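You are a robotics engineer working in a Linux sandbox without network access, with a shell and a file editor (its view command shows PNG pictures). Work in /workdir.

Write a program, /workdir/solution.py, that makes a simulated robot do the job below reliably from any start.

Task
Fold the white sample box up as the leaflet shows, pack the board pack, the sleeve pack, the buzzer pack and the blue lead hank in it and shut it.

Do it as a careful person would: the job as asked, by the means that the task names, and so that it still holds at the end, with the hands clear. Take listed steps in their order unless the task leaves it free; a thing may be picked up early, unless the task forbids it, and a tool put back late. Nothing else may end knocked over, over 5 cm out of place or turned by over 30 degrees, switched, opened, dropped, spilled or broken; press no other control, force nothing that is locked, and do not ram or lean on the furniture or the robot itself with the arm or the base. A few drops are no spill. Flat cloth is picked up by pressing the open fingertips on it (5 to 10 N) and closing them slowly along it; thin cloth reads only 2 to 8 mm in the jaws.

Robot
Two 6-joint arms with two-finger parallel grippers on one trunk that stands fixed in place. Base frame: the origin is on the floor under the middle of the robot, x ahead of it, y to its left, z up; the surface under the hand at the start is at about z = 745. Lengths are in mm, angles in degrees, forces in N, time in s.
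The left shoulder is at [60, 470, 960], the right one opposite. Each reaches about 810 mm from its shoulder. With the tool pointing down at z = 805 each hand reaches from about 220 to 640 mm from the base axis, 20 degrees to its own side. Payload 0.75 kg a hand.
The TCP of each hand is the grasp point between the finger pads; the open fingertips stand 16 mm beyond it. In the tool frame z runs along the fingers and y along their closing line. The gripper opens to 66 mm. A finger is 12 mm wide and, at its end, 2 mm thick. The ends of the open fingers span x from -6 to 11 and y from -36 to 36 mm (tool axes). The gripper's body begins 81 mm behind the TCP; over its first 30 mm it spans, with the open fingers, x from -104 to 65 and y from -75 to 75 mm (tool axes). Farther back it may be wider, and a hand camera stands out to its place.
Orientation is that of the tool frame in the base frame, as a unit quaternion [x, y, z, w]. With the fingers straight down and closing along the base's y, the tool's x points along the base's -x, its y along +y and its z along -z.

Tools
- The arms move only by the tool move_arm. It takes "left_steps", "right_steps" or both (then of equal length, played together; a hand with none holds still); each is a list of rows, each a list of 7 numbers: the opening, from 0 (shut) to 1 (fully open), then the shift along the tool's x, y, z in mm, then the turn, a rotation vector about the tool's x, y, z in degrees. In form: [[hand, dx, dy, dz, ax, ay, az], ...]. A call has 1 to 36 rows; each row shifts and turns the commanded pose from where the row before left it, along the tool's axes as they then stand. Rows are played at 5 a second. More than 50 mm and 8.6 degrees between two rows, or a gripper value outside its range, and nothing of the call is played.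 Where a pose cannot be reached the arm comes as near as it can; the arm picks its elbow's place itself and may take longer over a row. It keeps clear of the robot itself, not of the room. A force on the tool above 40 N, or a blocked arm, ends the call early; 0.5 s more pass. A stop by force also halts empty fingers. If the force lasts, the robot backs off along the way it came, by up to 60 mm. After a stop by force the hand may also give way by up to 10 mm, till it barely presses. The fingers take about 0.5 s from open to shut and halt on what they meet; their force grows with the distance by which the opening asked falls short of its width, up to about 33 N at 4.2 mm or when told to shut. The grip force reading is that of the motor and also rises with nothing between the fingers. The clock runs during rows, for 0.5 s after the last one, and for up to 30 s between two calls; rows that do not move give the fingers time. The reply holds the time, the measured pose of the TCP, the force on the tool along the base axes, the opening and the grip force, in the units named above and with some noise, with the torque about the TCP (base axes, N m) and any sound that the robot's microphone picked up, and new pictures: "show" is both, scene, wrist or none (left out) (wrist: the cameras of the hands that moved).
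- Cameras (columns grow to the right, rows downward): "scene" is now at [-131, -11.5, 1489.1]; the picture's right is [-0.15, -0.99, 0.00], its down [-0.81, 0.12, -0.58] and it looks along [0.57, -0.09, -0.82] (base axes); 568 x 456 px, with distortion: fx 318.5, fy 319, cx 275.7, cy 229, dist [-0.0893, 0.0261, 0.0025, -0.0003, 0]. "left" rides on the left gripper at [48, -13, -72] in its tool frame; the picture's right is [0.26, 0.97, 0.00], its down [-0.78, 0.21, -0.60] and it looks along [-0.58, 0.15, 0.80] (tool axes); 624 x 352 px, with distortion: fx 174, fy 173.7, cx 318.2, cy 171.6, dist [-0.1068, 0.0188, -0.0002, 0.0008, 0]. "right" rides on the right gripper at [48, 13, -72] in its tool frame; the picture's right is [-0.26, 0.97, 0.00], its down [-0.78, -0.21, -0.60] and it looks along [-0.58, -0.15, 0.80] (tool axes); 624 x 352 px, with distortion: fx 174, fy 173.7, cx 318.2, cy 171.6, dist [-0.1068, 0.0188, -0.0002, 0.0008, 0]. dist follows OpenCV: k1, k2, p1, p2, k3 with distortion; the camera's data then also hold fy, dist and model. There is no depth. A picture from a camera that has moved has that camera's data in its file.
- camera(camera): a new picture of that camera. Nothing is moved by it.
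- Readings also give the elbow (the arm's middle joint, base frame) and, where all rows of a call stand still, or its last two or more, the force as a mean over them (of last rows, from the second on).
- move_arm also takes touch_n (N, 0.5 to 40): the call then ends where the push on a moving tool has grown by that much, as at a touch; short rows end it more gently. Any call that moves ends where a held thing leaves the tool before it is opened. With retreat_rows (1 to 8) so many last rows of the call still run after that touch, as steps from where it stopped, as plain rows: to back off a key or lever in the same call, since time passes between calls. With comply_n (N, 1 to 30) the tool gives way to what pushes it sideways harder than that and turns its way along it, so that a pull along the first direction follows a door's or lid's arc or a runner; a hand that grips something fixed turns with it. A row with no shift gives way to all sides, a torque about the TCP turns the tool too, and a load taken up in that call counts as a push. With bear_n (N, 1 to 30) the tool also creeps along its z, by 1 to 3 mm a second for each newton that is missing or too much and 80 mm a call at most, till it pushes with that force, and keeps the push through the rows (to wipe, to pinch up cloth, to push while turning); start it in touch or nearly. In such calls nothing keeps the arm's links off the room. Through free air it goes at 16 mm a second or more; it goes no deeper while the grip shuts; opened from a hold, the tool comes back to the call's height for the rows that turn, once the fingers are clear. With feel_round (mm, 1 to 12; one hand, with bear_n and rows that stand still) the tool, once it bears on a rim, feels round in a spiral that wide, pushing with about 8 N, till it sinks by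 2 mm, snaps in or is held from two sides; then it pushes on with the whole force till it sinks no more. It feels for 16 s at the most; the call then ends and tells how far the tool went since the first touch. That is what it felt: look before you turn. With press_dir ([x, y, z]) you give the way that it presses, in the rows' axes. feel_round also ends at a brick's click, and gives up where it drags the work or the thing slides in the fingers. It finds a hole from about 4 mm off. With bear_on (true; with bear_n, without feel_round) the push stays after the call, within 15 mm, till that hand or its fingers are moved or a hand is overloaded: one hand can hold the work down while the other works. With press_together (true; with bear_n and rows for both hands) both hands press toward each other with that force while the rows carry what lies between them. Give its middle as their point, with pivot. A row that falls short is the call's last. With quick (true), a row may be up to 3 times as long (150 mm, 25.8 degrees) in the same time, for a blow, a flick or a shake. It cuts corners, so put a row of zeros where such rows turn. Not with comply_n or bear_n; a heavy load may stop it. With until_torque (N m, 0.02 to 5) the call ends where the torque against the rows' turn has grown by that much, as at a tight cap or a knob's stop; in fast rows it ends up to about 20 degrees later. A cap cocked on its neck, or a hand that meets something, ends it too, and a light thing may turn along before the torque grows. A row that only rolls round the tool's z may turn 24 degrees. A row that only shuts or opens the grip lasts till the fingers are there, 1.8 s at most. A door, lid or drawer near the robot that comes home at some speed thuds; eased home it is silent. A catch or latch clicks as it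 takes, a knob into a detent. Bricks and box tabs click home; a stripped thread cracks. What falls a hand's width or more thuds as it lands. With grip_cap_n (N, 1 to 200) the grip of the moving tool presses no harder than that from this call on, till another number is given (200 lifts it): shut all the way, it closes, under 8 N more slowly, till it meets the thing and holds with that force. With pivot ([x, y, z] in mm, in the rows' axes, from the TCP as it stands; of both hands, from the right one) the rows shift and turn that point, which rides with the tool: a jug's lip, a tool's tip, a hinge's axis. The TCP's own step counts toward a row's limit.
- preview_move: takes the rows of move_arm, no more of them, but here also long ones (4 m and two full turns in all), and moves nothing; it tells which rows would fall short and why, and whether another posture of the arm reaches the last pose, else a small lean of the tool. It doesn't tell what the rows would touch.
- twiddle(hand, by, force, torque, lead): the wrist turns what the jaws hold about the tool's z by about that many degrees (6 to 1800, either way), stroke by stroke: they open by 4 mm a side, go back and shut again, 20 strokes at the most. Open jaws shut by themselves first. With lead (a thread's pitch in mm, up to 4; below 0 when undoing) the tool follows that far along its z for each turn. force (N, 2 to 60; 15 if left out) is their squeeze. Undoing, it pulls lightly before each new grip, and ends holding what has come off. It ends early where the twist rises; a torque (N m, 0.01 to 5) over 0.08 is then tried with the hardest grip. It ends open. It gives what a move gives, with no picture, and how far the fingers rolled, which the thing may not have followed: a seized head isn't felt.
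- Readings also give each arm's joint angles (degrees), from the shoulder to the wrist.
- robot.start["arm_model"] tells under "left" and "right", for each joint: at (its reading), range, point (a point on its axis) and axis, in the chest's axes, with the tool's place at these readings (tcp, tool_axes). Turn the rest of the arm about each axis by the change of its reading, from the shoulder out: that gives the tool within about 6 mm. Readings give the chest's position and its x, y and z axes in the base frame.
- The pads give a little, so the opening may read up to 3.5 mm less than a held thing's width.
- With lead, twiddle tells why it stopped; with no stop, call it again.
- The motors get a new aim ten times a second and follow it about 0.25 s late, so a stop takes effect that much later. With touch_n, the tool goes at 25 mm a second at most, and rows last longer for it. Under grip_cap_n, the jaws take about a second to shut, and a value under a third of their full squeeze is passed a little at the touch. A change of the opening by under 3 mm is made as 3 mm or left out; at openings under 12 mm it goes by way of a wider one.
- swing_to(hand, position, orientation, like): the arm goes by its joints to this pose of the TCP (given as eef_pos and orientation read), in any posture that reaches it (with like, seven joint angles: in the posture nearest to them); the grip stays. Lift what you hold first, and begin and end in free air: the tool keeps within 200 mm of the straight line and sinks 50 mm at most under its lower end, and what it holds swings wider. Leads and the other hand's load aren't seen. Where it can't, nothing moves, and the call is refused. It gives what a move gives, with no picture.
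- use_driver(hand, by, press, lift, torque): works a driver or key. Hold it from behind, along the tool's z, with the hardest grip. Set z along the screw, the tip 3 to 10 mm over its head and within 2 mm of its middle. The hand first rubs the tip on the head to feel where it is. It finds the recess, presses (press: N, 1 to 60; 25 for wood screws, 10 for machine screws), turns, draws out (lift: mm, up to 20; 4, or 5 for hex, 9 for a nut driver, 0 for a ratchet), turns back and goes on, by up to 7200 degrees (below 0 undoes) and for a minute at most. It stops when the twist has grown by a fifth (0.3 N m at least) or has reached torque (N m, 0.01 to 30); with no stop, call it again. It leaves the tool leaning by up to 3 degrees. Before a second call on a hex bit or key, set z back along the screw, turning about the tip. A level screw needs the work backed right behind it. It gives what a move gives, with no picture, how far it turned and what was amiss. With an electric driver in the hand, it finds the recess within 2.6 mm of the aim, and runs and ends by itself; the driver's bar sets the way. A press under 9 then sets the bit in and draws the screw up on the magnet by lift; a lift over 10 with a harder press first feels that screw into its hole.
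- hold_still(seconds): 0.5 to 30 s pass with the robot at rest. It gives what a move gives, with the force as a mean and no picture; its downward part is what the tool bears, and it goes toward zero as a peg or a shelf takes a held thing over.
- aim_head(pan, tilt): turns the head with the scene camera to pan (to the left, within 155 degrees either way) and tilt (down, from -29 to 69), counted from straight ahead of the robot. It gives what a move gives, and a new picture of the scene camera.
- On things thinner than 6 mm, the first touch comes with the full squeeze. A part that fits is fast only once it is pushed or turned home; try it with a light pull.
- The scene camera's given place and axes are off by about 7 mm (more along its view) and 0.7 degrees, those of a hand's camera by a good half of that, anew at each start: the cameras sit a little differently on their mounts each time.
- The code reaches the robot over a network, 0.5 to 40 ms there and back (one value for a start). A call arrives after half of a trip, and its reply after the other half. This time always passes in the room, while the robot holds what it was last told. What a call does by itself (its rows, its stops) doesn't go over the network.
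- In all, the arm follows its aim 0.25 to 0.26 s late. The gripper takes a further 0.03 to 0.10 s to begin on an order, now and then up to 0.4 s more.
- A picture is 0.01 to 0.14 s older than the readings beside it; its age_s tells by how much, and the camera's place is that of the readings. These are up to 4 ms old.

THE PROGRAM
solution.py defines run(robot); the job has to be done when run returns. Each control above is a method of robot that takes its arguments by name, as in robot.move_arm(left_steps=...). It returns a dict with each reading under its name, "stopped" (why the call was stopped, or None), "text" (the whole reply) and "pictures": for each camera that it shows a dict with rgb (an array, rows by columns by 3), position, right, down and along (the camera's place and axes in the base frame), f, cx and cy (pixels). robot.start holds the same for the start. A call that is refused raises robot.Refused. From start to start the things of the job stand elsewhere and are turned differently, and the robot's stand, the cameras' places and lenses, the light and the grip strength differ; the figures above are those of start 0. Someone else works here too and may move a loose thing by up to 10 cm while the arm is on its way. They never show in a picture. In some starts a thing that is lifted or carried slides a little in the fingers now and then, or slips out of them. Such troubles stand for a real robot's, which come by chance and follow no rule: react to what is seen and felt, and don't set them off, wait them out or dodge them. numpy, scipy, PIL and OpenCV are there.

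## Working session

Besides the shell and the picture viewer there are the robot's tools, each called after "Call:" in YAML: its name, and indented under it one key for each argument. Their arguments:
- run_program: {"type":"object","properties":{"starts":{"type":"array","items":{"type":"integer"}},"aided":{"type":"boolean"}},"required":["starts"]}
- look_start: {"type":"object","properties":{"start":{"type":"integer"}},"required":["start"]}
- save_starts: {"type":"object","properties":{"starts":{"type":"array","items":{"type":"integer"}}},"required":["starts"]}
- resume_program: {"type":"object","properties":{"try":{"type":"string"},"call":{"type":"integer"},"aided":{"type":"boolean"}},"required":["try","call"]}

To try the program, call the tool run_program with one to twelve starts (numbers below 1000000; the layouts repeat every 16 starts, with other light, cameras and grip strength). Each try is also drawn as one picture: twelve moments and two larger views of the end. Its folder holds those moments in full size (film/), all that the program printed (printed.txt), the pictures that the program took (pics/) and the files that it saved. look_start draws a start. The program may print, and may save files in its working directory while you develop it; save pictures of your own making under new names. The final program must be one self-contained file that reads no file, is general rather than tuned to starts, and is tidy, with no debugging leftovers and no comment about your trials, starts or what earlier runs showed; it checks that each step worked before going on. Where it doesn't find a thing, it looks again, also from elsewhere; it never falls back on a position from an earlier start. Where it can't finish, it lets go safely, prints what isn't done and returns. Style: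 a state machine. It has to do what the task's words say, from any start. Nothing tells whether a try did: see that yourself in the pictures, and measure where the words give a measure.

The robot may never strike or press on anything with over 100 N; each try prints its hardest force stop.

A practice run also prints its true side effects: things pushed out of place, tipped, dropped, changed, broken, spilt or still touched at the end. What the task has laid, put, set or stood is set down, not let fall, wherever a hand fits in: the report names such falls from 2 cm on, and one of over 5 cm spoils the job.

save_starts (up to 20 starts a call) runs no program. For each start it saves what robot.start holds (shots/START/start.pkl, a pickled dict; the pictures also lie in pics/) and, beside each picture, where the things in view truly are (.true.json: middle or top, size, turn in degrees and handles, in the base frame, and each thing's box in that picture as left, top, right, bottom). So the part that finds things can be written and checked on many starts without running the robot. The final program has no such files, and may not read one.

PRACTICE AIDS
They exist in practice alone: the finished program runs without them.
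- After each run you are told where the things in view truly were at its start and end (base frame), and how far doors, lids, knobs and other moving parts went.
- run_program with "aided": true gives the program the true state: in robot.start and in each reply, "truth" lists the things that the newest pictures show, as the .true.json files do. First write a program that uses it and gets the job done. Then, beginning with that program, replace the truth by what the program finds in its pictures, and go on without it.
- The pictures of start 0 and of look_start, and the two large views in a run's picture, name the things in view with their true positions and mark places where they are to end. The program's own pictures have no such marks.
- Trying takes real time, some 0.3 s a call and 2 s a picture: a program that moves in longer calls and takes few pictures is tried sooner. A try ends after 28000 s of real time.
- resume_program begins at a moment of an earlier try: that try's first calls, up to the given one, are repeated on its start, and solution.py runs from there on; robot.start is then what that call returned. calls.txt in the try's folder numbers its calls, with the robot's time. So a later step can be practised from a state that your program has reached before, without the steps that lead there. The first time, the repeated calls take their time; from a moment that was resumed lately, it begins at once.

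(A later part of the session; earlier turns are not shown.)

```bash
cd /workdir && cat src/c_motion.py src/d_bench.py
```

```text
# ---------------------------------------------------------------- moving the soft arms

TCP, TIP, JAW = V(0, 0, 0), V(0, 0, 16), 66.0
SAG = rad([0, .114, .101, .124, .327, 0])           # per N m of weight
PLAY = rad([.156, .467, .183, .136, .203, .167])    # by which friction holds a joint back
PLAY_LOADED = rad([0, .08, .069, .175, .021, 0])    # more of it, per N m of load
STIFFNESS = V(70, 265, 227, 78, 37, 10)             # N m / rad

# A way puts the point `tip` of the tool at `point`; what it leaves out stays as it was.
Way = namedtuple('Way', 'point axes opening push tip', defaults=(None,) * 5)
Step = namedtuple('Step', 'q opening push tip')


def dwell(rows, **change):
    return [Way(**change)] + [Way()] * (rows - 1)


class Frame(namedtuple('Frame', 'axes origin')):
    """A frame in which ways are laid out."""

    def point(self, *local):
        return self.origin + self.axes @ V(*local)

    def local(self, point):
        return (point - self.origin) @ self.axes

    def way(self, point=None, axes=None, opening=None, push=None, tip=None):
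        return Way(None if point is None else self.point(*point), None if axes is None else self.axes @ axes,
                   opening, None if push is None else self.axes @ (push * np.ones(3)), tip)


class Arm:
    """An arm's state, and the rows that take it along a way in spite of its sag and friction."""

    def __init__(self, hand, belief, reply):
        self.hand, self.belief = hand, belief
        self.read(reply)
        self.goal = Step(self.q, JAW, np.zeros(3), TIP)
        self.lean, self.command, self.doubt = np.zeros(6), self.aim(self.goal, 0), 1.0

    def read(self, reply):
        self.q = read_joints(reply, self.hand)
        self.opening = reply[self.hand + '_opening']

    def pose(self, q, tip=TIP):
        p, R = forward(self.hand, q + self.belief[self.hand + ' joints'])
        return p + R @ tip, R

    def where(self, tip=TIP):
        return self.pose(self.q, tip)[0]

    def lag(self):
        """From where the working point is to where it should be."""
        return self.pose(self.goal.q, self.goal.tip)[0] - self.where(self.goal.tip)

    def solve(self, point, axes, tip=TIP, near=None):
        """The joint readings that put `tip` at a point, or None."""
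        error = self.belief[self.hand + ' joints']
        q = inverse(self.hand, point - axes @ tip, axes, near)
        return None if q is None or (q - error < LOW).any() or (q - error > HIGH).any() else q - error

    def reaches(self, point, axes, tip=TIP):
        q = self.solve(point, axes, tip)
        return q is not None and q[2] > rad(28) and q[1] < rad(66) and np.abs(q[3:]).max() < rad(165)

    def eased(self, point, axes, tip=TIP):
        """The axes, leant away from the shoulder as little as brings the point within easy reach."""
        across = unit(np.cross(point - shoulder(self.hand), EZ))
        for lean in rad(np.arange(0, 80, 3)):
            if self.reaches(point, turn(across * lean) @ axes, tip):
                return turn(across * lean) @ axes
        raise Trouble(f'the {self.hand} arm does not reach {np.round(point)}')

    def withdrawn(self, distance):
        """The way back along the fingers, leant if the arm would not reach otherwise."""
        p, R = self.pose(self.goal.q)
        point = p - distance * R[:, 2]
        return Way(point, self.eased(point, R) if self.solve(point, R, TIP, self.goal.q) is None else R)

    def give(self, step):
        """How far the joints yield under a step's push."""
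        p, R, points, axes = chain(self.hand, step.q)
        return np.cross(axes, p + R @ step.tip - points) @ step.push * 1e-3 / STIFFNESS

    def aim(self, step, lean):
        """The pose to command so that the arm comes to rest at a step, pushing as it says."""
        _, R, points, axes = chain(self.hand, step.q)
        weight = np.zeros(6)
        for mass, centre, n in ((1.0, (points[0] + points[2]) / 2, 2), (0.9, (points[2] + points[3]) / 2, 4),
                                (0.9, points[3] + R[:, 2] * 90, 6)):
            weight[:n] += 9.81e-3 * mass * (np.cross(centre - points[:n], -EZ) * axes[:n]).sum(1)
        give = self.give(step)
        friction = PLAY + PLAY_LOADED * np.abs(weight - give * STIFFNESS)
        return forward(self.hand, step.q - SAG * weight + friction * lean + give)

    def rows(self, steps):
        rows = []
        for step in steps:
            self.lean = np.clip(self.lean + (step.q - self.goal.q + 0.4 * self.give(step)) / rad(0.06), -1, 1)
            self.goal = step
            (p0, R0), (p1, R1) = self.command, self.aim(step, self.lean)
            shift, twist = R0.T @ (p1 - p0), rotvec(R0.T @ R1)
            k = min(1, 49.5 / (norm(shift) + 1e-9), rad(8.5) / (norm(twist) + 1e-9))
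            rows.append(np.r_[np.clip(step.opening / JAW, 0, 1), k * shift, deg(k * twist)].tolist())
            self.command = p0 + R0 @ shift * k, R0 @ turn(twist * k)
        return rows

    def learn(self, gain):
        """At rest in free air: infer from where the arm is what command it is following."""
        (p0, R0), (p1, R1) = self.command, self.aim(self.goal._replace(q=self.q), self.lean)
        self.command = p0 + gain * (p1 - p0), R0 @ turn(gain * rotvec(R0.T @ R1))

    def halt(self, settled):
        """A move has ended early. Unless the arm has settled since, its command is the pose that it reads."""
        self.goal, self.doubt = self.goal._replace(q=self.q, push=np.zeros(3)), 1.0
        self.command = self.aim(self.goal, self.lean) if settled else forward(self.hand, self.q)

    def line(self, ways, pace=20.0, swing=5.0, start=None):
        """Steps along straight lines through the ways, of at most `pace` mm and `swing` degrees."""
        last, steps = start or self.goal, []
        for way in ways:
            tip = way.tip if way.tip is not None else last.tip if way.point is None else TIP
            p, R = self.pose(last.q, tip)
            point = p if way.point is None else way.point
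            twist = np.zeros(3) if way.axes is None else rotvec(R.T @ way.axes)
            opening = last.opening if way.opening is None else way.opening
            push, before = last.push if way.push is None else way.push * np.ones(3), last.push
            n = int(max(1, np.ceil(norm(point - p) / pace - 0.01), np.ceil(deg(norm(twist)) / swing - 0.01)))
            for k in np.arange(1, n + 1) / n:
                q = last.q if way.point is None else self.solve(p + (point - p) * k, R @ turn(twist * k), tip, last.q)
                if q is None or np.abs(q - last.q).max() > rad(40):
                    raise Trouble(f'the {self.hand} arm does not reach {np.round(point)}')
                last = Step(q, opening, before + (push - before) * k, tip)
                steps.append(last)
        return steps

    def follows(self, ways):
        """Whether the arm can go through the ways once it is at the first."""
        q = self.solve(ways[0].point, ways[0].axes)
        with contextlib.suppress(Trouble):
            return q is not None and bool(self.line(ways, start=self.goal._replace(q=q)))
        return False

    def swing(self, q, opening, last, floor):
        """Steps straight through joint space, raised wherever the fingertips would pass under `floor`."""
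        poses = [self.pose(last.q + (q - last.q) * k) for k in np.linspace(0, 1, 13)]
        need = [max(norm(b[0] - a[0]) / 36, deg(norm(rotvec(a[1].T @ b[1]))) / 7.2) for a, b in zip(poses, poses[1:])]
        n = int(max(1, np.ceil(12 * max(need)), np.ceil(np.abs(q - last.q).max() / rad(10))))
        floor, steps = min(floor, poses[0][0][2], poses[-1][0][2]), []
        for k in np.arange(1, n + 1) / n:
            between = last.q + (q - last.q) * k
            p, R = self.pose(between)
            raised = self.solve(p + EZ * max(0, floor - p[2]), R, TIP, between)
            steps.append(Step(between if raised is None else raised, opening, np.zeros(3), TIP))
        return steps

    def route(self, way, height):
        """Steps up to a height over the table, across, and down to a way."""
        tip, steps = TIP if way.tip is None else way.tip, []
        p, R = self.pose(self.goal.q)
        if p[2] < TABLE + height - 5:
            up = V(*p[:2], TABLE + height)
            steps = self.line([Way(up, self.eased(up, R), push=0)])
        last, top = ([self.goal] + steps)[-1], V(*way.point[:2], max(way.point[2], TABLE + height))
        q = self.solve(top, self.eased(top, way.axes, tip), tip)
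        steps += self.swing(q, last.opening if way.opening is None else way.opening, last, TABLE + height)
        return steps + self.line([way], start=steps[-1])


class Rig:
    """Both arms and the cameras."""

    def __init__(self, robot):
        self.robot, self.belief = robot, Belief()
        self.arms = {hand: Arm(hand, self.belief, robot.start) for hand in SIDE}
        self.left, self.right = self.arms.values()
        self.heard = ''

    def call(self, control, **arguments):
        try:
            reply = getattr(self.robot, control)(**arguments)
        except self.robot.Refused as refusal:
            raise Trouble(f'{control} was refused: {refusal}') from None
        self.heard += str(reply.get('heard') or '')
        return reply

    def take(self, reply):
        for arm in self.arms.values():
            arm.read(reply)
        return reply

    def play(self, plans, free=False, **options):
        """Play steps, given for one arm or both; `free` says that they end touching nothing."""
        n = max(map(len, plans.values()))
        plans = {arm: [steps[(i * len(steps) - 1) // n] for i in range(1, n + 1)] for arm, steps in plans.items()}
        for i in range(0, n, 36):
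            rows = {arm.hand + '_steps': arm.rows(steps[i:i + 36]) for arm, steps in plans.items()}
            reply = self.take(self.call('move_arm', **rows, **options))
            stopped, short = reply['stopped'], [reply[key] for key in reply if 'out of reach' in key]
            if stopped or short:
                for arm in self.arms.values() if stopped else plans:
                    arm.halt(settled=not stopped or (arm in plans and 'force' in stopped))
                raise Trouble(f'a move ended early: {stopped or short[0]}')
        for arm in plans if free else ():
            arm.learn(arm.doubt)
            arm.doubt = max(0.3, arm.doubt / (1 + arm.doubt))

    def move(self, arm, *ways, pace=20.0, swing=5.0, **options):
        self.play({arm: arm.line(ways, pace, swing)}, **options)

    def travel(self, arm, way, height=80, **options):
        self.play({arm: arm.route(way, height)}, free=True, **options)

    def park(self, *arms, height=110):
        """Take arms out of the head camera's view of the table."""
        self.play({arm: arm.route(Way(V(290, 430 * SIDE[arm.hand], 960), DOWN, JAW), height) for arm in arms},
                  free=True, grip_cap_n=200)

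    def wait(self, seconds):
        self.take(self.call('hold_still', seconds=seconds))

    def look(self, name, aim=None):
        """A new picture; with `aim`, the head is first turned to that pan and tilt."""
        reply = self.call('camera', camera=name) if aim is None else self.call('aim_head', pan=aim[0], tilt=aim[1])
        return View(name, reply['pictures'][name], self.arms[name].q if name in self.arms else None)

# ---------------------------------------------------------------- finding and handling the things

# Calibration poses about a target: along and across the line from the shoulder, height, the two leans, spin.
CALIBRATION = [(0, 0, 140, 0, 0, 130), (50, 10, 80, .5, 0, -40), (-50, 0, 80, .25, -.35, 85),
               (0, 40, 80, .1, .35, 180), (40, -50, 80, .45, -.25, -120)]
HEAD_AIMS = [(5, 52), (22, 48), (-12, 48), (5, 62)]


class Bench(Rig):
    """The rig with what it knows of the table, the box and the packs."""

    def __init__(self, robot):
        super().__init__(robot)
        self.holding = {}       # arm: the part of the box that it holds
        self.spots = {}         # pack: where it lies on the table
        self.packed = {}        # pack: where it lies in the box, in the box's frame
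        self.load = None        # the pack in the right hand, and its frame at the fingertips

    @property
    def table(self):
        return self.belief.table

    @property
    def loose(self):
        return [pack for pack in PACKS if pack not in self.packed]

    @property
    def box(self):
        """The frame on the table under the middle of the box's floor."""
        x, y, yaw, rise = self.belief['box'][:4]
        return Frame(rz(yaw), V(x, y, TABLE + rise))

    def panel(self, name, pitch=0.0, angles=None):
        """The flat blank's frame as it rides on a panel, with the box tipped about its front edge."""
        R, t = (part[NUMBER[name]] for part in self.belief.frames(self.belief.bent(angles or {})))
        Q, edge = turn(self.box.axes[:, 0] * rad(pitch)), self.box.point(0, -80.5, 0)
        return Frame(Q @ R, edge + Q @ (t - edge))

    @property
    def headroom(self):
        """The height at which fingertips pass over all of the box."""
        return max(80, self.belief.rim()[:, 2].max() - TABLE + 35)

    def sight(self, camera, moved=None, guesses=({},), turns=40, aim=None):
        """Fit the box to a new picture, from each guess at its creases; search if it is not where it was."""
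        view, belief = self.look(camera, aim), self.belief
        belief.loosen((3 if self.holding else 6) if moved is None else moved)
        for name in set().union(*guesses):
            belief.bend(name, belief.angle(name), 7)
        fit = belief.best_fit(view, guesses)
        if not fit.sound and turns:
            lost = copy.deepcopy(belief)
            lost.suppose(lost.at['place'], lost.search(view, rad(np.arange(-turns, turns + 1, 5))), (15, 15, 0.1))
            fit = max(fit, lost.best_fit(view, guesses), key=lambda f: f.merit)
        if fit.sound:
            belief.adopt(fit)
        return view if fit.sound else None

    def locate(self, *cameras, **options):
        """Find the box with the first of the cameras that shows it."""
        for camera in cameras:
            view = self.sight(camera, **options)
            if view:
                return view
        raise Trouble('the box is not seen')

    def overview(self, **options):
        """Find the box with the head camera, turning the head if need be."""
        for aim in HEAD_AIMS:
            view = self.sight('scene', aim=aim, **options)
            if view:
                return view
        raise Trouble('the box is not seen')

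    def approach(self, arm, way, height=80, **options):
        """Go to a way that is clear of the box, and look from there."""
        aimed = self.box.origin
        self.travel(arm, way, height)
        self.locate(arm.hand, 'scene', **options)
        if norm(self.box.origin - aimed) > 20:
            raise Trouble('the box has moved')

    def calibrate_arm(self, arm, target):
        """Learn an arm's joint errors and its camera's mount from views of the blank."""
        belief, out = self.belief, unit((target - shoulder(arm.hand)) * [1, 1, 0])
        across, used = np.cross(EZ, out) * SIDE[arm.hand], 0
        for along, aside, height, lean, tilt, spin in CALIBRATION:
            point = target + along * out + aside * across + height * EZ
            axes = tool(lean * out + tilt * across - EZ, x=np.cos(rad(spin)) * out + np.sin(rad(spin)) * across)
            self.travel(arm, Way(point, arm.eased(point, axes), JAW), height=75)
            view, guesses = self.look(arm.hand), np.tile(belief.x, (3, 1))
            guesses[:, belief.at[arm.hand + ' joints'][3]] += rad([0, -4, 4])
            fit = max((belief.fit(view, guess) for guess in guesses[:1 if used else 3]), key=lambda f: f.merit)
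            if fit.sound:
                belief.adopt(fit)
                used += 1
        if used < 4:
            raise Trouble(f'the {arm.hand} camera does not show the blank')

    def carry(self, arm, x, y, yaw=0.0):
        """Slide the box, which the arm grips, to a place."""
        box, (p, R) = self.box, arm.pose(arm.goal.q)
        there = Frame(rz(rad(yaw)), V(x, y, box.origin[2]))
        self.move(arm, there.way(box.local(p), box.axes.T @ R), pace=12, swing=3)
        self.belief.x[self.belief.at['place']] = x, y, rad(yaw)
        self.belief.loosen(2)

    def grip(self, arm, low, high, what, rows=5, **options):
        """Shut the jaws, and check that they hold something of the right thickness."""
        self.move(arm, *dwell(rows, opening=0), **options)
        if not low < arm.opening < high:
            raise Trouble(f'the {arm.hand} hand missed {what}')

    # ------------------------------------------------------------ packs

    def find_packs(self, view, packs):
        """Note where some packs show on the table."""
        near, right, foot, _ = self.table
        for pack in sorted(packs, key=lambda pack: pack is SLEEVE):
            taken = [spot.point for other, spot in self.spots.items() if other is not pack]
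            spot = find_on_table(self.belief, view, pack, (near, right), (foot + 90, 400), 2.5, taken)
            if spot:
                self.spots[pack] = spot

    def find_inside(self, pack):
        """Where the right hand's camera shows a pack in the box, or None."""
        view = self.sight('right') or self.look('right')
        return find_in_box(self.belief, view, pack, [self.box.point(*spot.point) for spot in self.packed.values()])

    def find_again(self, pack, spot, trust):
        """Where the right hand's camera shows a pack near a spot, or None."""
        if spot.point[2] > TABLE:
            return self.find_inside(pack)
        return find_on_table(self.belief, self.look('right'), pack, spot.point[:2] - 45, spot.point[:2] + 45, 1.5,
                             [other.point for other in self.spots.values()], trust)

    def seek(self, pack):
        """Look for a pack with the head camera, then with the right hand's camera from several places."""
        self.spots.pop(pack, None)
        self.park(self.right)
        self.find_packs(self.look('scene'), self.loose)
        for x, y in ((360, -260), (460, -200), (460, -70), (360, -120)):
            if pack not in self.spots:
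                point = V(x, y, TABLE + 150)
                self.travel(self.right, Way(point, self.right.eased(point, DOWN), JAW), height=150)
                self.find_packs(self.look('right'), [pack])
        if pack not in self.spots:
            raise Trouble(f'the {pack.name} is not found')

    def over(self, spot, height):
        """The way with the right hand's jaws across a pack."""
        along = V(np.cos(spot.yaw), np.sin(spot.yaw), 0)
        axes = tool(-EZ, x=-along if along @ (1, 0.3, 0) > 0 else along)
        point = spot.point + height * EZ
        return Way(point, self.right.eased(point, axes))

    def in_reach(self, spot):
        return norm((spot.point - shoulder('right'))[:2]) < 610

    def drag(self, pack):
        """Press on a pack that lies too far off and draw it nearer."""
        arm, spot = self.right, self.spots[pack]
        off = (spot.point - shoulder('right')) * [1, 1, 0]
        back = unit(-unit(off) - 0.3 * EY)
        start = spot.point + 6 * back + pack.height * EZ
        end = start + back * (norm(off) - 555)
        tip = V(6, 0, 16)
        axes = arm.eased(start, tool(-EZ - 0.4 * back, x=back), tip)
        self.move(arm, Way(start + 12 * EZ, axes, 22, tip=tip), free=True)
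        self.move(arm, Way(start, tip=tip), *dwell(2, push=-6 * EZ), Way(push=2 * back - 6 * EZ), Way(end, tip=tip),
                  Way(push=0), Way(end + 30 * EZ, tip=tip), pace=8)
        self.spots[pack] = spot._replace(point=spot.point + end - start)

    def grasp(self, pack, spot):
        """Go down on a pack and grip it across its width; if that fails, open and rise again."""
        arm, way = self.right, self.over(spot, 4)
        by_the_box = np.abs(self.box.local(spot.point)[:2]).max() < 140
        rise, opening = (58, pack.width + 12) if by_the_box else (32, JAW)
        way = way._replace(point=way.point + EZ * abs(way.axes[2, 1]) * pack.width / 2, opening=opening)
        self.travel(arm, way._replace(point=way.point + rise * EZ), height=rise + 4)
        self.move(arm, way, Way(), pace=10)
        if arm.lag()[2] > -8:
            self.move(arm, *dwell(6, opening=0), grip_cap_n=20)
            if abs(arm.opening - pack.width + 1.5) < 6:
                p, R = arm.pose(arm.q)
                self.load = pack, Frame(R.T @ rz(spot.yaw), R.T @ (spot.point - p))
                return True
        self.move(arm, *dwell(4, opening=opening), Way(way.point + 66 * EZ))
        return False

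    def pick(self, pack):
        """Find a pack from close by, draw it nearer if need be, and grip it.

        The hand's shade may hide a rim's colour, so that is not insisted on once a second look has borne the place out.
        """
        arm = self.right
        for attempt, height in enumerate((85, 85, 85, 110, 85, 110, 85, 110)):
            if pack not in self.spots:
                self.seek(pack)
            spot = self.spots.pop(pack)
            above, out = self.over(spot, height), unit((spot.point - shoulder('right')) * [1, 1, 0])
            axes = above.axes if self.in_reach(spot) else arm.eased(above.point, tool(0.4 * out - EZ, x=-out))
            self.travel(arm, Way(above.point, axes, JAW), height=85)
            seen = self.find_again(pack, spot, 0.55 if attempt else 0)
            if not seen:
                continue
            self.spots[pack] = seen
            if norm(seen.point - spot.point) > 22:
                continue
            if not self.in_reach(seen):
                self.drag(pack)
                continue
            if self.grasp(pack, seen):
                del self.spots[pack]
                return
        raise Trouble(f'the {pack.name} cannot be picked up')

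    def over_place(self, point, yaw, height):
        """The way that has the gripped pack at a height over a place."""
        (pack, held), arm = self.load, self.right
        R, tip = arm.pose(arm.goal.q)[1], TIP + held.origin
        lengthwise = rz(yaw) if (R @ held.axes)[:, 0] @ rz(yaw)[:, 0] > 0 else rz(yaw + np.pi)
        axes = arm.eased(point, lengthwise @ held.axes.T, tip)
        tilt = np.abs((axes @ held.axes)[2, :2]) @ (pack.length / 2, pack.width / 2)
        return Way(point + EZ * (height + tilt), axes, tip=tip)

    def hover(self, point, yaw, height):
        """Lift the gripped pack and carry it over a place."""
        pack, way, p = self.load[0], self.over_place(point, yaw, height), self.right.pose(self.right.goal.q)[0]
        self.move(self.right, Way(V(*p[:2], point[2] + height + 4)), way, Way(), swing=6)
        if self.right.opening < pack.width - 10:
            raise Trouble(f'the {pack.name} slipped out')

    def set_down(self, point, yaw, height):
        """Set the gripped pack down on a place, let go of it and rise to a height."""
        arm, pack, way = self.right, self.load[0], self.over_place(point, yaw, 0)
        self.move(arm, way._replace(point=way.point + 12 * EZ), Way(), pace=12)
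        self.move(arm, way._replace(point=way.point + arm.lag() * [1, 1, 0]), Way(push=-2 * EZ), Way(), pace=5)
        self.load = None
        self.move(arm, *dwell(4, opening=pack.width + 7, push=0), way._replace(point=way.point + height * EZ),
                  pace=12, grip_cap_n=200)

    def put_aside(self, height):
        pack, place = self.load[0], self.free_place()
        self.hover(place, 0, height)
        self.set_down(place, 0, 36)
        self.spots[pack] = Spot(place, 0.0)

    def free_place(self):
        """A place on the right of the table, clear of the other packs."""
        near, right, _, _ = self.table
        places = grid((max(near + 50, 300), max(right + 42, -380)), (min(near + 270, 540), -175), 5).reshape(-1, 3)
        room = np.min([np.full(len(places), 95)] + [norm(places - s.point, axis=1) for s in self.spots.values()], 0)
        return places[np.argmax(room - 0.05 * norm(places - (350, -300, TABLE), axis=1))]
```

```bash
cd /workdir && sed -n 1,360p src/e_job.py
```

```text
# ---------------------------------------------------------------- the job

STATES = {
    'survey': 'finding the box', 'calibrate': 'finding the box', 'clear': 'making room',
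    'sides': 'sides up', 'square': 'sides up', 'ears': 'ears in', 'front': 'front wall up',
    'roll': 'inner wall into its slots', 'lock': 'inner wall into its slots', 'back': 'back wall up',
    'wings': 'wings in', 'flap': 'flap in', 'seat': 'inner wall pressed home', 'fill': 'packing',
    'shut': 'lid shut', 'inspect': 'lid shut',
}
MOST_TRIES = 8
HALF = {-1: 'left', 1: 'right'}                     # the box's left half lies toward the robot
END = {-1: 'front', 1: 'back'}
WINGS = {'left wing', 'right wing'}
STROKES = [(11, 17, 4), (13, 18, 6), (9, 17, 3), (15, 19, 8)]      # squeeze, push down, push inward (N)
BERTHS = {BOARD: (32, 30), SLEEVE: (-37, 30), BUZZER: (37, -25), HANK: (-33, -25)}


def angles_of(crease, *angles):
    """Guesses at a crease, after the one that it is as believed."""
    return [{}] + [{crease: angle} for angle in angles]


LOCKED = {'front': 89.6, 'top': 79, 'inner': 101}
FRONTS = [{}, LOCKED] + [dict(zip(LOCKED, shape)) for shape in (
    (0, 0, 0), (35, 0, 0), (48, 42, 5), (48, 40, 55), (0, 30, 0), (0, 65, 0))]
LIDS = [{}] + [{'back': back, 'lid': lid} for back, lid in ((0, 0), (20, 10), (37, 25), (60, 50), (80, 70), (89, 92))]
DOUBTS = {'front': FRONTS, 'roll': FRONTS, 'lock': FRONTS, 'back': LIDS, 'shut': LIDS, 'inspect': LIDS}


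class Pinch:
    """The left hand astride the crease of side `s`, one fingertip on the floor and the other outside."""

    LENGTH = 51.5

    def __init__(self, bench, s):
        self.bench, self.arm, self.s = bench, bench.left, s
        self.lean = max((0.15, -0.15, 0.3, -0.3, 0.45, -0.45), key=lambda lean: min(40, self.free_roll(lean)))
        self.most = self.free_roll(self.lean)
        if self.most < 20:
            raise Trouble(f'the left arm does not reach the {HALF[s]} side')

    def free_roll(self, lean):
        """How far the hand can roll if it leans so along the crease."""
        self.lean = lean
        for roll in range(0, 56, 4):
            point, axes, _, _, tip = self.way(5, 0, roll, 3)
            if not self.arm.reaches(point, axes, tip) or self.arm.solve(point, axes, tip)[4] < rad(20):
                return roll - 4
        return 52

    def tip(self, gap):
        return V(6 * np.sign(self.lean), -self.s * gap / 2, 16)

    def way(self, inset, height, roll, gap, asked=None, down=0, inward=0):
        """The hand rolled about its inner fingertip, which is `inset` from the crease."""
        axes = turn(-self.s * rad(roll) * EY) @ tool((0, -self.lean, -1), y=EX)
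        point = self.s * (86.5 - inset), 10, CARD + height + 2 * np.sin(rad(max(0, roll)))
        return self.bench.box.way(point, axes, gap if asked is None else asked, (-self.s * inward, 0, -down),
                                  self.tip(gap))

    def follow(self, inset):
        """The box has gone with the inner fingertip."""
        belief = self.bench.belief
        shift = self.arm.where(self.tip(self.arm.opening)) - self.way(inset, 0, 0, 0).point
        belief.x[belief.at['place'][:2]] += shift[:2]

    def stroke(self, angle, squeeze, down, inward):
        """Pinch the side between its edge and the floor, and roll the hand to bend it up."""
        move, arm, way = self.bench.move, self.arm, self.way
        reach, rise = self.LENGTH * np.cos(angle), self.LENGTH * np.sin(angle)
        inset, asked = JAW - reach - 4, reach - 8
        move(arm, way(inset, 12, -2.6, JAW), Way(), free=True)
        move(arm, way(inset, 0, -2.6, JAW), way(inset, 0, -2.6, JAW, JAW, down),
             *[way(inset + 1, 0, -2.6, 62, asked, down, inward)] * 7, pace=4, grip_cap_n=squeeze)
        inset = arm.opening - reach
        self.follow(inset)
        rolls = np.r_[-2, -1.2, 0, 2, np.linspace(5, self.most, 11)]
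        across = np.minimum(self.LENGTH, inset * np.sin(rad(rolls)) + rise)
        gaps = inset * np.cos(rad(rolls)) + np.sqrt(self.LENGTH ** 2 - across ** 2)
        move(arm, *[way(inset + min(3, k / 4), 0, roll, gap, asked, down - max(0, k - 8) * 0.7, inward)
                    for k, (roll, gap) in enumerate(zip(rolls, gaps))], pace=8, swing=6.5)
        wide = min(JAW, arm.opening + 4)
        move(arm, way(inset, 1, self.most, wide), way(inset, 5, self.most, wide), way(6, 8, self.most - 7, JAW),
             way(6, 14, 10, JAW), pace=8, swing=6.5)

    def fold_over(self):
        """Shut the jaws on the side, which stands it up, and twist it inward and back."""
        move, arm, way = self.bench.move, self.arm, self.way
        move(arm, way(10, 12, -2, JAW), Way(), free=True)
        move(arm, way(10, 0, -2, JAW), way(10, 0, -2, JAW, JAW, 7), pace=4)
        move(arm, *[way(2 + 8 * gap / JAW, 0, 0, gap, gap - 3, 7) for gap in np.linspace(60, 3, 10)], *dwell(3),
             pace=8, grip_cap_n=25)
        if not 0.8 < arm.opening < 5:
            raise Trouble(f'the left hand missed the {HALF[self.s]} side')
        self.follow(2)
        move(arm, way(2, 0, min(47, self.most), 3, 0, 7))
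        self.bench.wait(4)
        move(arm, way(2, 0, 0, 3, 0, 4), way(2, 3, 0, 3, 0), grip_cap_n=200)


def leaning(angle):
    """Tool axes with the jaws closing across the front wall, and the fingers leant toward the lid."""
    return tool((0, np.sin(rad(angle)), -np.cos(rad(angle))), x=-EX)


class Job(Bench):
    """The job's states. Each gives the name of the next one, or raises Trouble and is begun anew."""

    def __init__(self, robot):
        super().__init__(robot)
        self.done, self.tries = set(), Counter()

    @property
    def work_x(self):
        return np.clip(self.table.near + 75, 378, 410)

    @property
    def lid_slope(self):
        """The lid's angle to the floor: 0 on the flat blank, 180 when shut."""
        return self.belief.angle('back') + self.belief.angle('lid')

    def survey(self):
        self.park(self.left, self.right)
        self.belief.suppose(self.belief.at['place'], (420, 150, 0), (30, 30, 0.2))
        self.belief.table = find_table(self.belief, self.overview(turns=180))
        return 'calibrate'

    def calibrate(self):
        self.belief.forget()
        self.overview(moved=0, turns=180)
        x, y = self.belief['place'][:2]
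        x = np.clip(x, 340, self.table.foot - 200)
        for arm, target in ((self.left, V(x, np.clip(y, 100, 240), TABLE)),
                            (self.right, V(x, np.clip(y - 130, -40, 60), TABLE))):
            self.calibrate_arm(arm, target)
            self.park(arm)
        self.locate('scene', moved=0)
        self.belief.freeze()
        return 'clear'

    def clear(self):
        """Move the packs off the part of the table where the box is folded."""
        for _ in range(8):
            self.spots.clear()
            self.find_packs(self.overview(), PACKS)
            for pack in self.loose:
                if pack not in self.spots:
                    self.seek(pack)
            strays = [pack for pack, spot in self.spots.items() if spot.point[1] > -160]
            if not strays:
                return 'sides'
            for pack in sorted(strays, key=lambda pack: norm(self.spots[pack].point - shoulder('right'))):
                self.pick(pack)
                self.put_aside(28)
            self.park(self.right)
        raise Trouble('the packs stay in the way')

    # ------------------------------------------------------------ the two sides

    def raise_side(self, s):
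        """Bend a side up stroke by stroke, then grip it by its faces and fold it over. The grip stays.

        After trouble the strokes begin more gently, since in some postures their push comes near the force limit.
        """
        side, height = HALF[s] + ' side', 70
        self.tries[side] += 1
        for stroke in range(10):
            pinch, aimed = Pinch(self, s), self.box.origin
            self.travel(self.left, pinch.way(10, 55, 0, JAW), height=height)
            self.locate('left', 'scene', guesses=angles_of(side, 0, 15, 30, 50, 75))
            self.belief.bend(side, self.belief.angle(side))
            if norm(self.box.origin - aimed) > 20:
                continue
            if self.belief.angle(side) > 31:
                pinch.fold_over()
                return pinch
            squeeze, down, inward = STROKES[stroke // 2 % len(STROKES)]
            ease = np.clip(2.5 * (self.tries[side] - 1) - stroke // 2, 0, 6)
            pinch.stroke(rad(max(0, self.belief.angle(side))), squeeze, down - ease, inward)
            height = 0
        raise Trouble(f'the {side} does not come up')

    def side_room(self, s):
        """How much room the hand has at a side, before the robot's stand or the leaflet."""
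        x = self.box.point(s * 138, 10, 0)[0]
        return self.table.foot - 77 - x if s > 0 else x - max(247, self.table.near - 50)

    def x_for_side(self, s):
        """How far ahead the blank should lie for the hand to have room at a side."""
        near, _, foot, _ = self.table
        return max(near + 85, 392) if s < 0 else max(near + 75, min(385, foot - 215))

    def sides(self):
        self.locate('scene')
        flat = sorted((s for s in HALF if HALF[s] + ' side' not in self.done), key=self.side_room, reverse=True)
        for s in flat:
            pinch = self.raise_side(s)
            self.carry(self.left, self.work_x if s == flat[-1] else self.x_for_side(-s), 200)
            self.move(self.left, pinch.way(24, 3, 0, 52), *dwell(3), pinch.way(24, 75, 0, 52), pace=15)
            side = HALF[s] + ' side'
            self.belief.bend(side, 75)
            self.locate('left', 'scene', guesses=angles_of(side, 55, 30))
            if self.belief.angle(side) < 50:
                raise Trouble(f'the {side} does not stay up')
            self.belief.bend(side, self.belief.angle(side), 3)
            self.done.add(side)
        return 'square'

    # ------------------------------------------------------------ holding the box

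    def hold_side(self):
        """The left hand grips the side that faces the robot."""
        if self.holding.get(self.left) != 'side':
            self.approach(self.left, self.box.way((-88, 52, 74), tool((0, -.5, -1), x=EY), 44), self.headroom)
            self.move(self.left, self.box.way((-88, 28, 26)), pace=10)
            self.grip(self.left, 0.8, 5, 'the left side', grip_cap_n=200)
            self.move(self.left, self.box.way((-86.5, 28, 26)))
            self.holding[self.left] = 'side'

    def at_front(self, pitch=0.0, height=20, opening=None):
        return self.panel('floor', pitch).way((0, -75.7, height), tool((.2, 0, -1), x=-EX), opening)

    def hold_front(self):
        """The left hand lets go, and the right hand grips the finished front wall."""
        self.release(self.left)
        if self.holding.get(self.right) != 'front':
            self.approach(self.right, self.at_front(height=80, opening=40))
            self.move(self.right, self.at_front(), pace=12)
            self.grip(self.right, 6, 12, 'the front wall', grip_cap_n=200)
            self.holding[self.right] = 'front'

    def pin(self):
        """The right hand presses the blank's front end on the table."""
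        if self.holding.get(self.right) != 'end':
            self.bring(self.left, self.work_x, 200)
            self.approach(self.right, self.box.way((0, -195, 70), tool((.25, .8, -1), y=(1, -.2, 0)), 60))
            self.move(self.right, self.box.way((0, -180, 14)), Way(), free=True)
            self.move(self.right, self.box.way((0, -180, 5)), Way(push=-10 * EZ), pace=4)
            self.holding[self.right] = 'end'

    def release(self, arm):
        """Let go of the box and draw the hand back along its fingers."""
        if self.holding.pop(arm, None):
            self.move(arm, *dwell(4, opening=max(30, arm.opening), push=0), arm.withdrawn(55), pace=14)

    def bring(self, arm, x, y):
        """Find the box, and slide it to a place unless it is about there."""
        self.locate('scene', 'left', 'right')
        if norm(self.box.origin[:2] - (x, y)) > 22 or abs(self.belief['place'][2]) > rad(7):
            (self.hold_side if arm is self.left else self.hold_front)()
            self.carry(arm, x, y)
            self.locate('scene', arm.hand)
        self.release(arm)

    @contextlib.contextmanager
    def tipped(self, pitch):
        """While the right hand tips the box forward, which raises the lid's end to the left hand."""
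        ways = [self.at_front(angle) for angle in np.linspace(0, pitch, 7)]
        self.move(self.right, *ways)
        try:
            yield
        finally:
            self.release(self.left)
            if norm(self.right.pose(self.right.goal.q)[0] - ways[0].point) > 2:
                self.move(self.right, *ways[::-1])

    # ------------------------------------------------------------ squaring the sides, and the ears

    def push_over(self, s):
        """Lay a side over inward with one fingertip and keep it there, so that it springs back to upright."""
        arm, tip, hardest = self.left, V(0, s * JAW / 2, 16), 14 if s > 0 else 11

        def way(angle, force=0.0, toward=None):
            a, b, lean = rad(angle), rad(toward or angle), rad(13.8) * np.clip((angle - 70) / 50, 0, 1)
            point = s * (86.5 + 36 * np.cos(a) + 1.5 * np.sin(a)), 10, 1.5 + 36 * np.sin(a) - 1.5 * np.cos(a)
            return self.box.way(point, tool((s * np.sin(lean), -.1, -np.cos(lean)), y=EX), JAW,
                                force * V(-s * np.sin(b), 0, np.cos(b)), tip)

        above = self.box.way((s * 112, 10, 75), tool((0, -.1, -1), y=EX), JAW, 0, tip)
        self.approach(arm, above, 75)
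        self.move(arm, self.box.way((s * 122, 10, 55), tip=tip), self.box.way((s * 122, 10, 30), tip=tip), pace=12)
        self.move(arm, way(70), *[way(angle, angle / 35) for angle in range(80, 131, 10)], way(140, 5),
                  way(153, hardest - 4, 160), *[way(153, hardest, 165)] * 3, pace=6)
        self.wait(22)
        self.move(arm, *[way(angle) for angle in range(150, 79, -10)], above, pace=10)

    def square(self):
        self.pin()
        for s in (1, -1):
            side, ears = HALF[s] + ' side', [f'{HALF[s]} {end} ear' for end in END.values()]
            for _ in range(3):
                if self.belief.angle(side) < 86:
                    self.push_over(s)
                    self.belief.bend(side, 90, 5)
                    for ear in ears:
                        self.belief.bend(ear, -28, 12)
                    self.locate('left', 'scene', moved=10)
            if self.belief.angle(side) < 84:
                raise Trouble(f'the {side} does not stay upright')
        return 'ears'

    def fold_ear(self, s, e):
        """Grip an ear by its faces, twist it well past square about its upright crease, and feel that it stays."""
        arm, ear = self.left, f'{HALF[s]} {END[e]} ear'

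        def way(angle, height=28, opening=None):
            out = V(-s * np.sin(rad(angle)), e * np.cos(rad(angle)), 0)
            point = V(86.5 * s, 75.8 * e, height) + out * (37.5 + 5.5 * flip)
            return self.box.way(point, tool(-EZ, x=flip * out), opening)

        def felt(angle, height, opening):
            self.move(arm, way(angle, 62, opening), Way(), way(angle, height), *dwell(5, opening=0), pace=12, swing=8,
                      grip_cap_n=200)
            if 0.8 < arm.opening < 5:
                return True
            self.move(arm, *dwell(3, opening=opening), way(angle, 75))
            return False

        for flip in (-1, 1):
            if arm.follows([way(angle) for angle in range(-15, 156, 10)]):
                break
        else:
            raise Trouble(f'the left arm does not reach the {ear}')
        self.approach(arm, way(-10, 75, 56), 75)
        start = next((angle for angle in (-10, 65) if felt(angle, 28, 56)), None)
        if start is None:
            raise Trouble(f'the left hand missed the {ear}')
        self.move(arm, *[way(angle) for angle in np.linspace(start, 147, 21)], swing=8)
        self.wait(12)
        self.belief.bend(ear, 87.5, 1.5)
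        self.belief.bend(HALF[s] + ' side', 89.5, 1.5)
        self.move(arm, *[way(angle) for angle in np.linspace(147, 88, 9)], *dwell(3, opening=24), swing=8)
        if not felt(88, 40, 24):
            raise Trouble(f'the {ear} does not stay in')
        self.move(arm, *dwell(3, opening=20), way(88, 75))
        self.done.add(ear)

    def ears(self):
        self.pin()
        for e in (1, -1):
            for s in (1, -1):
                if f'{HALF[s]} {END[e]} ear' not in self.done:
                    self.fold_ear(s, e)
        self.release(self.right)
        return 'front'

    # ------------------------------------------------------------ the front wall

    def see_front(self, expected, *cameras):
        """How far up the front wall is."""
        self.locate(*cameras, guesses=[expected] + FRONTS[1:])
        return self.belief.angle('front')

    def scoop_front(self):
        """The left hand lifts the blank so that the right fingers get under its front end and push the wall up.

        The card buckles at a crease if it is pushed along its length, or if an ear rests on the wall. So the fingers
        begin on the arc of the card's end, and the left hand leans its side outward meanwhile.
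        """
```

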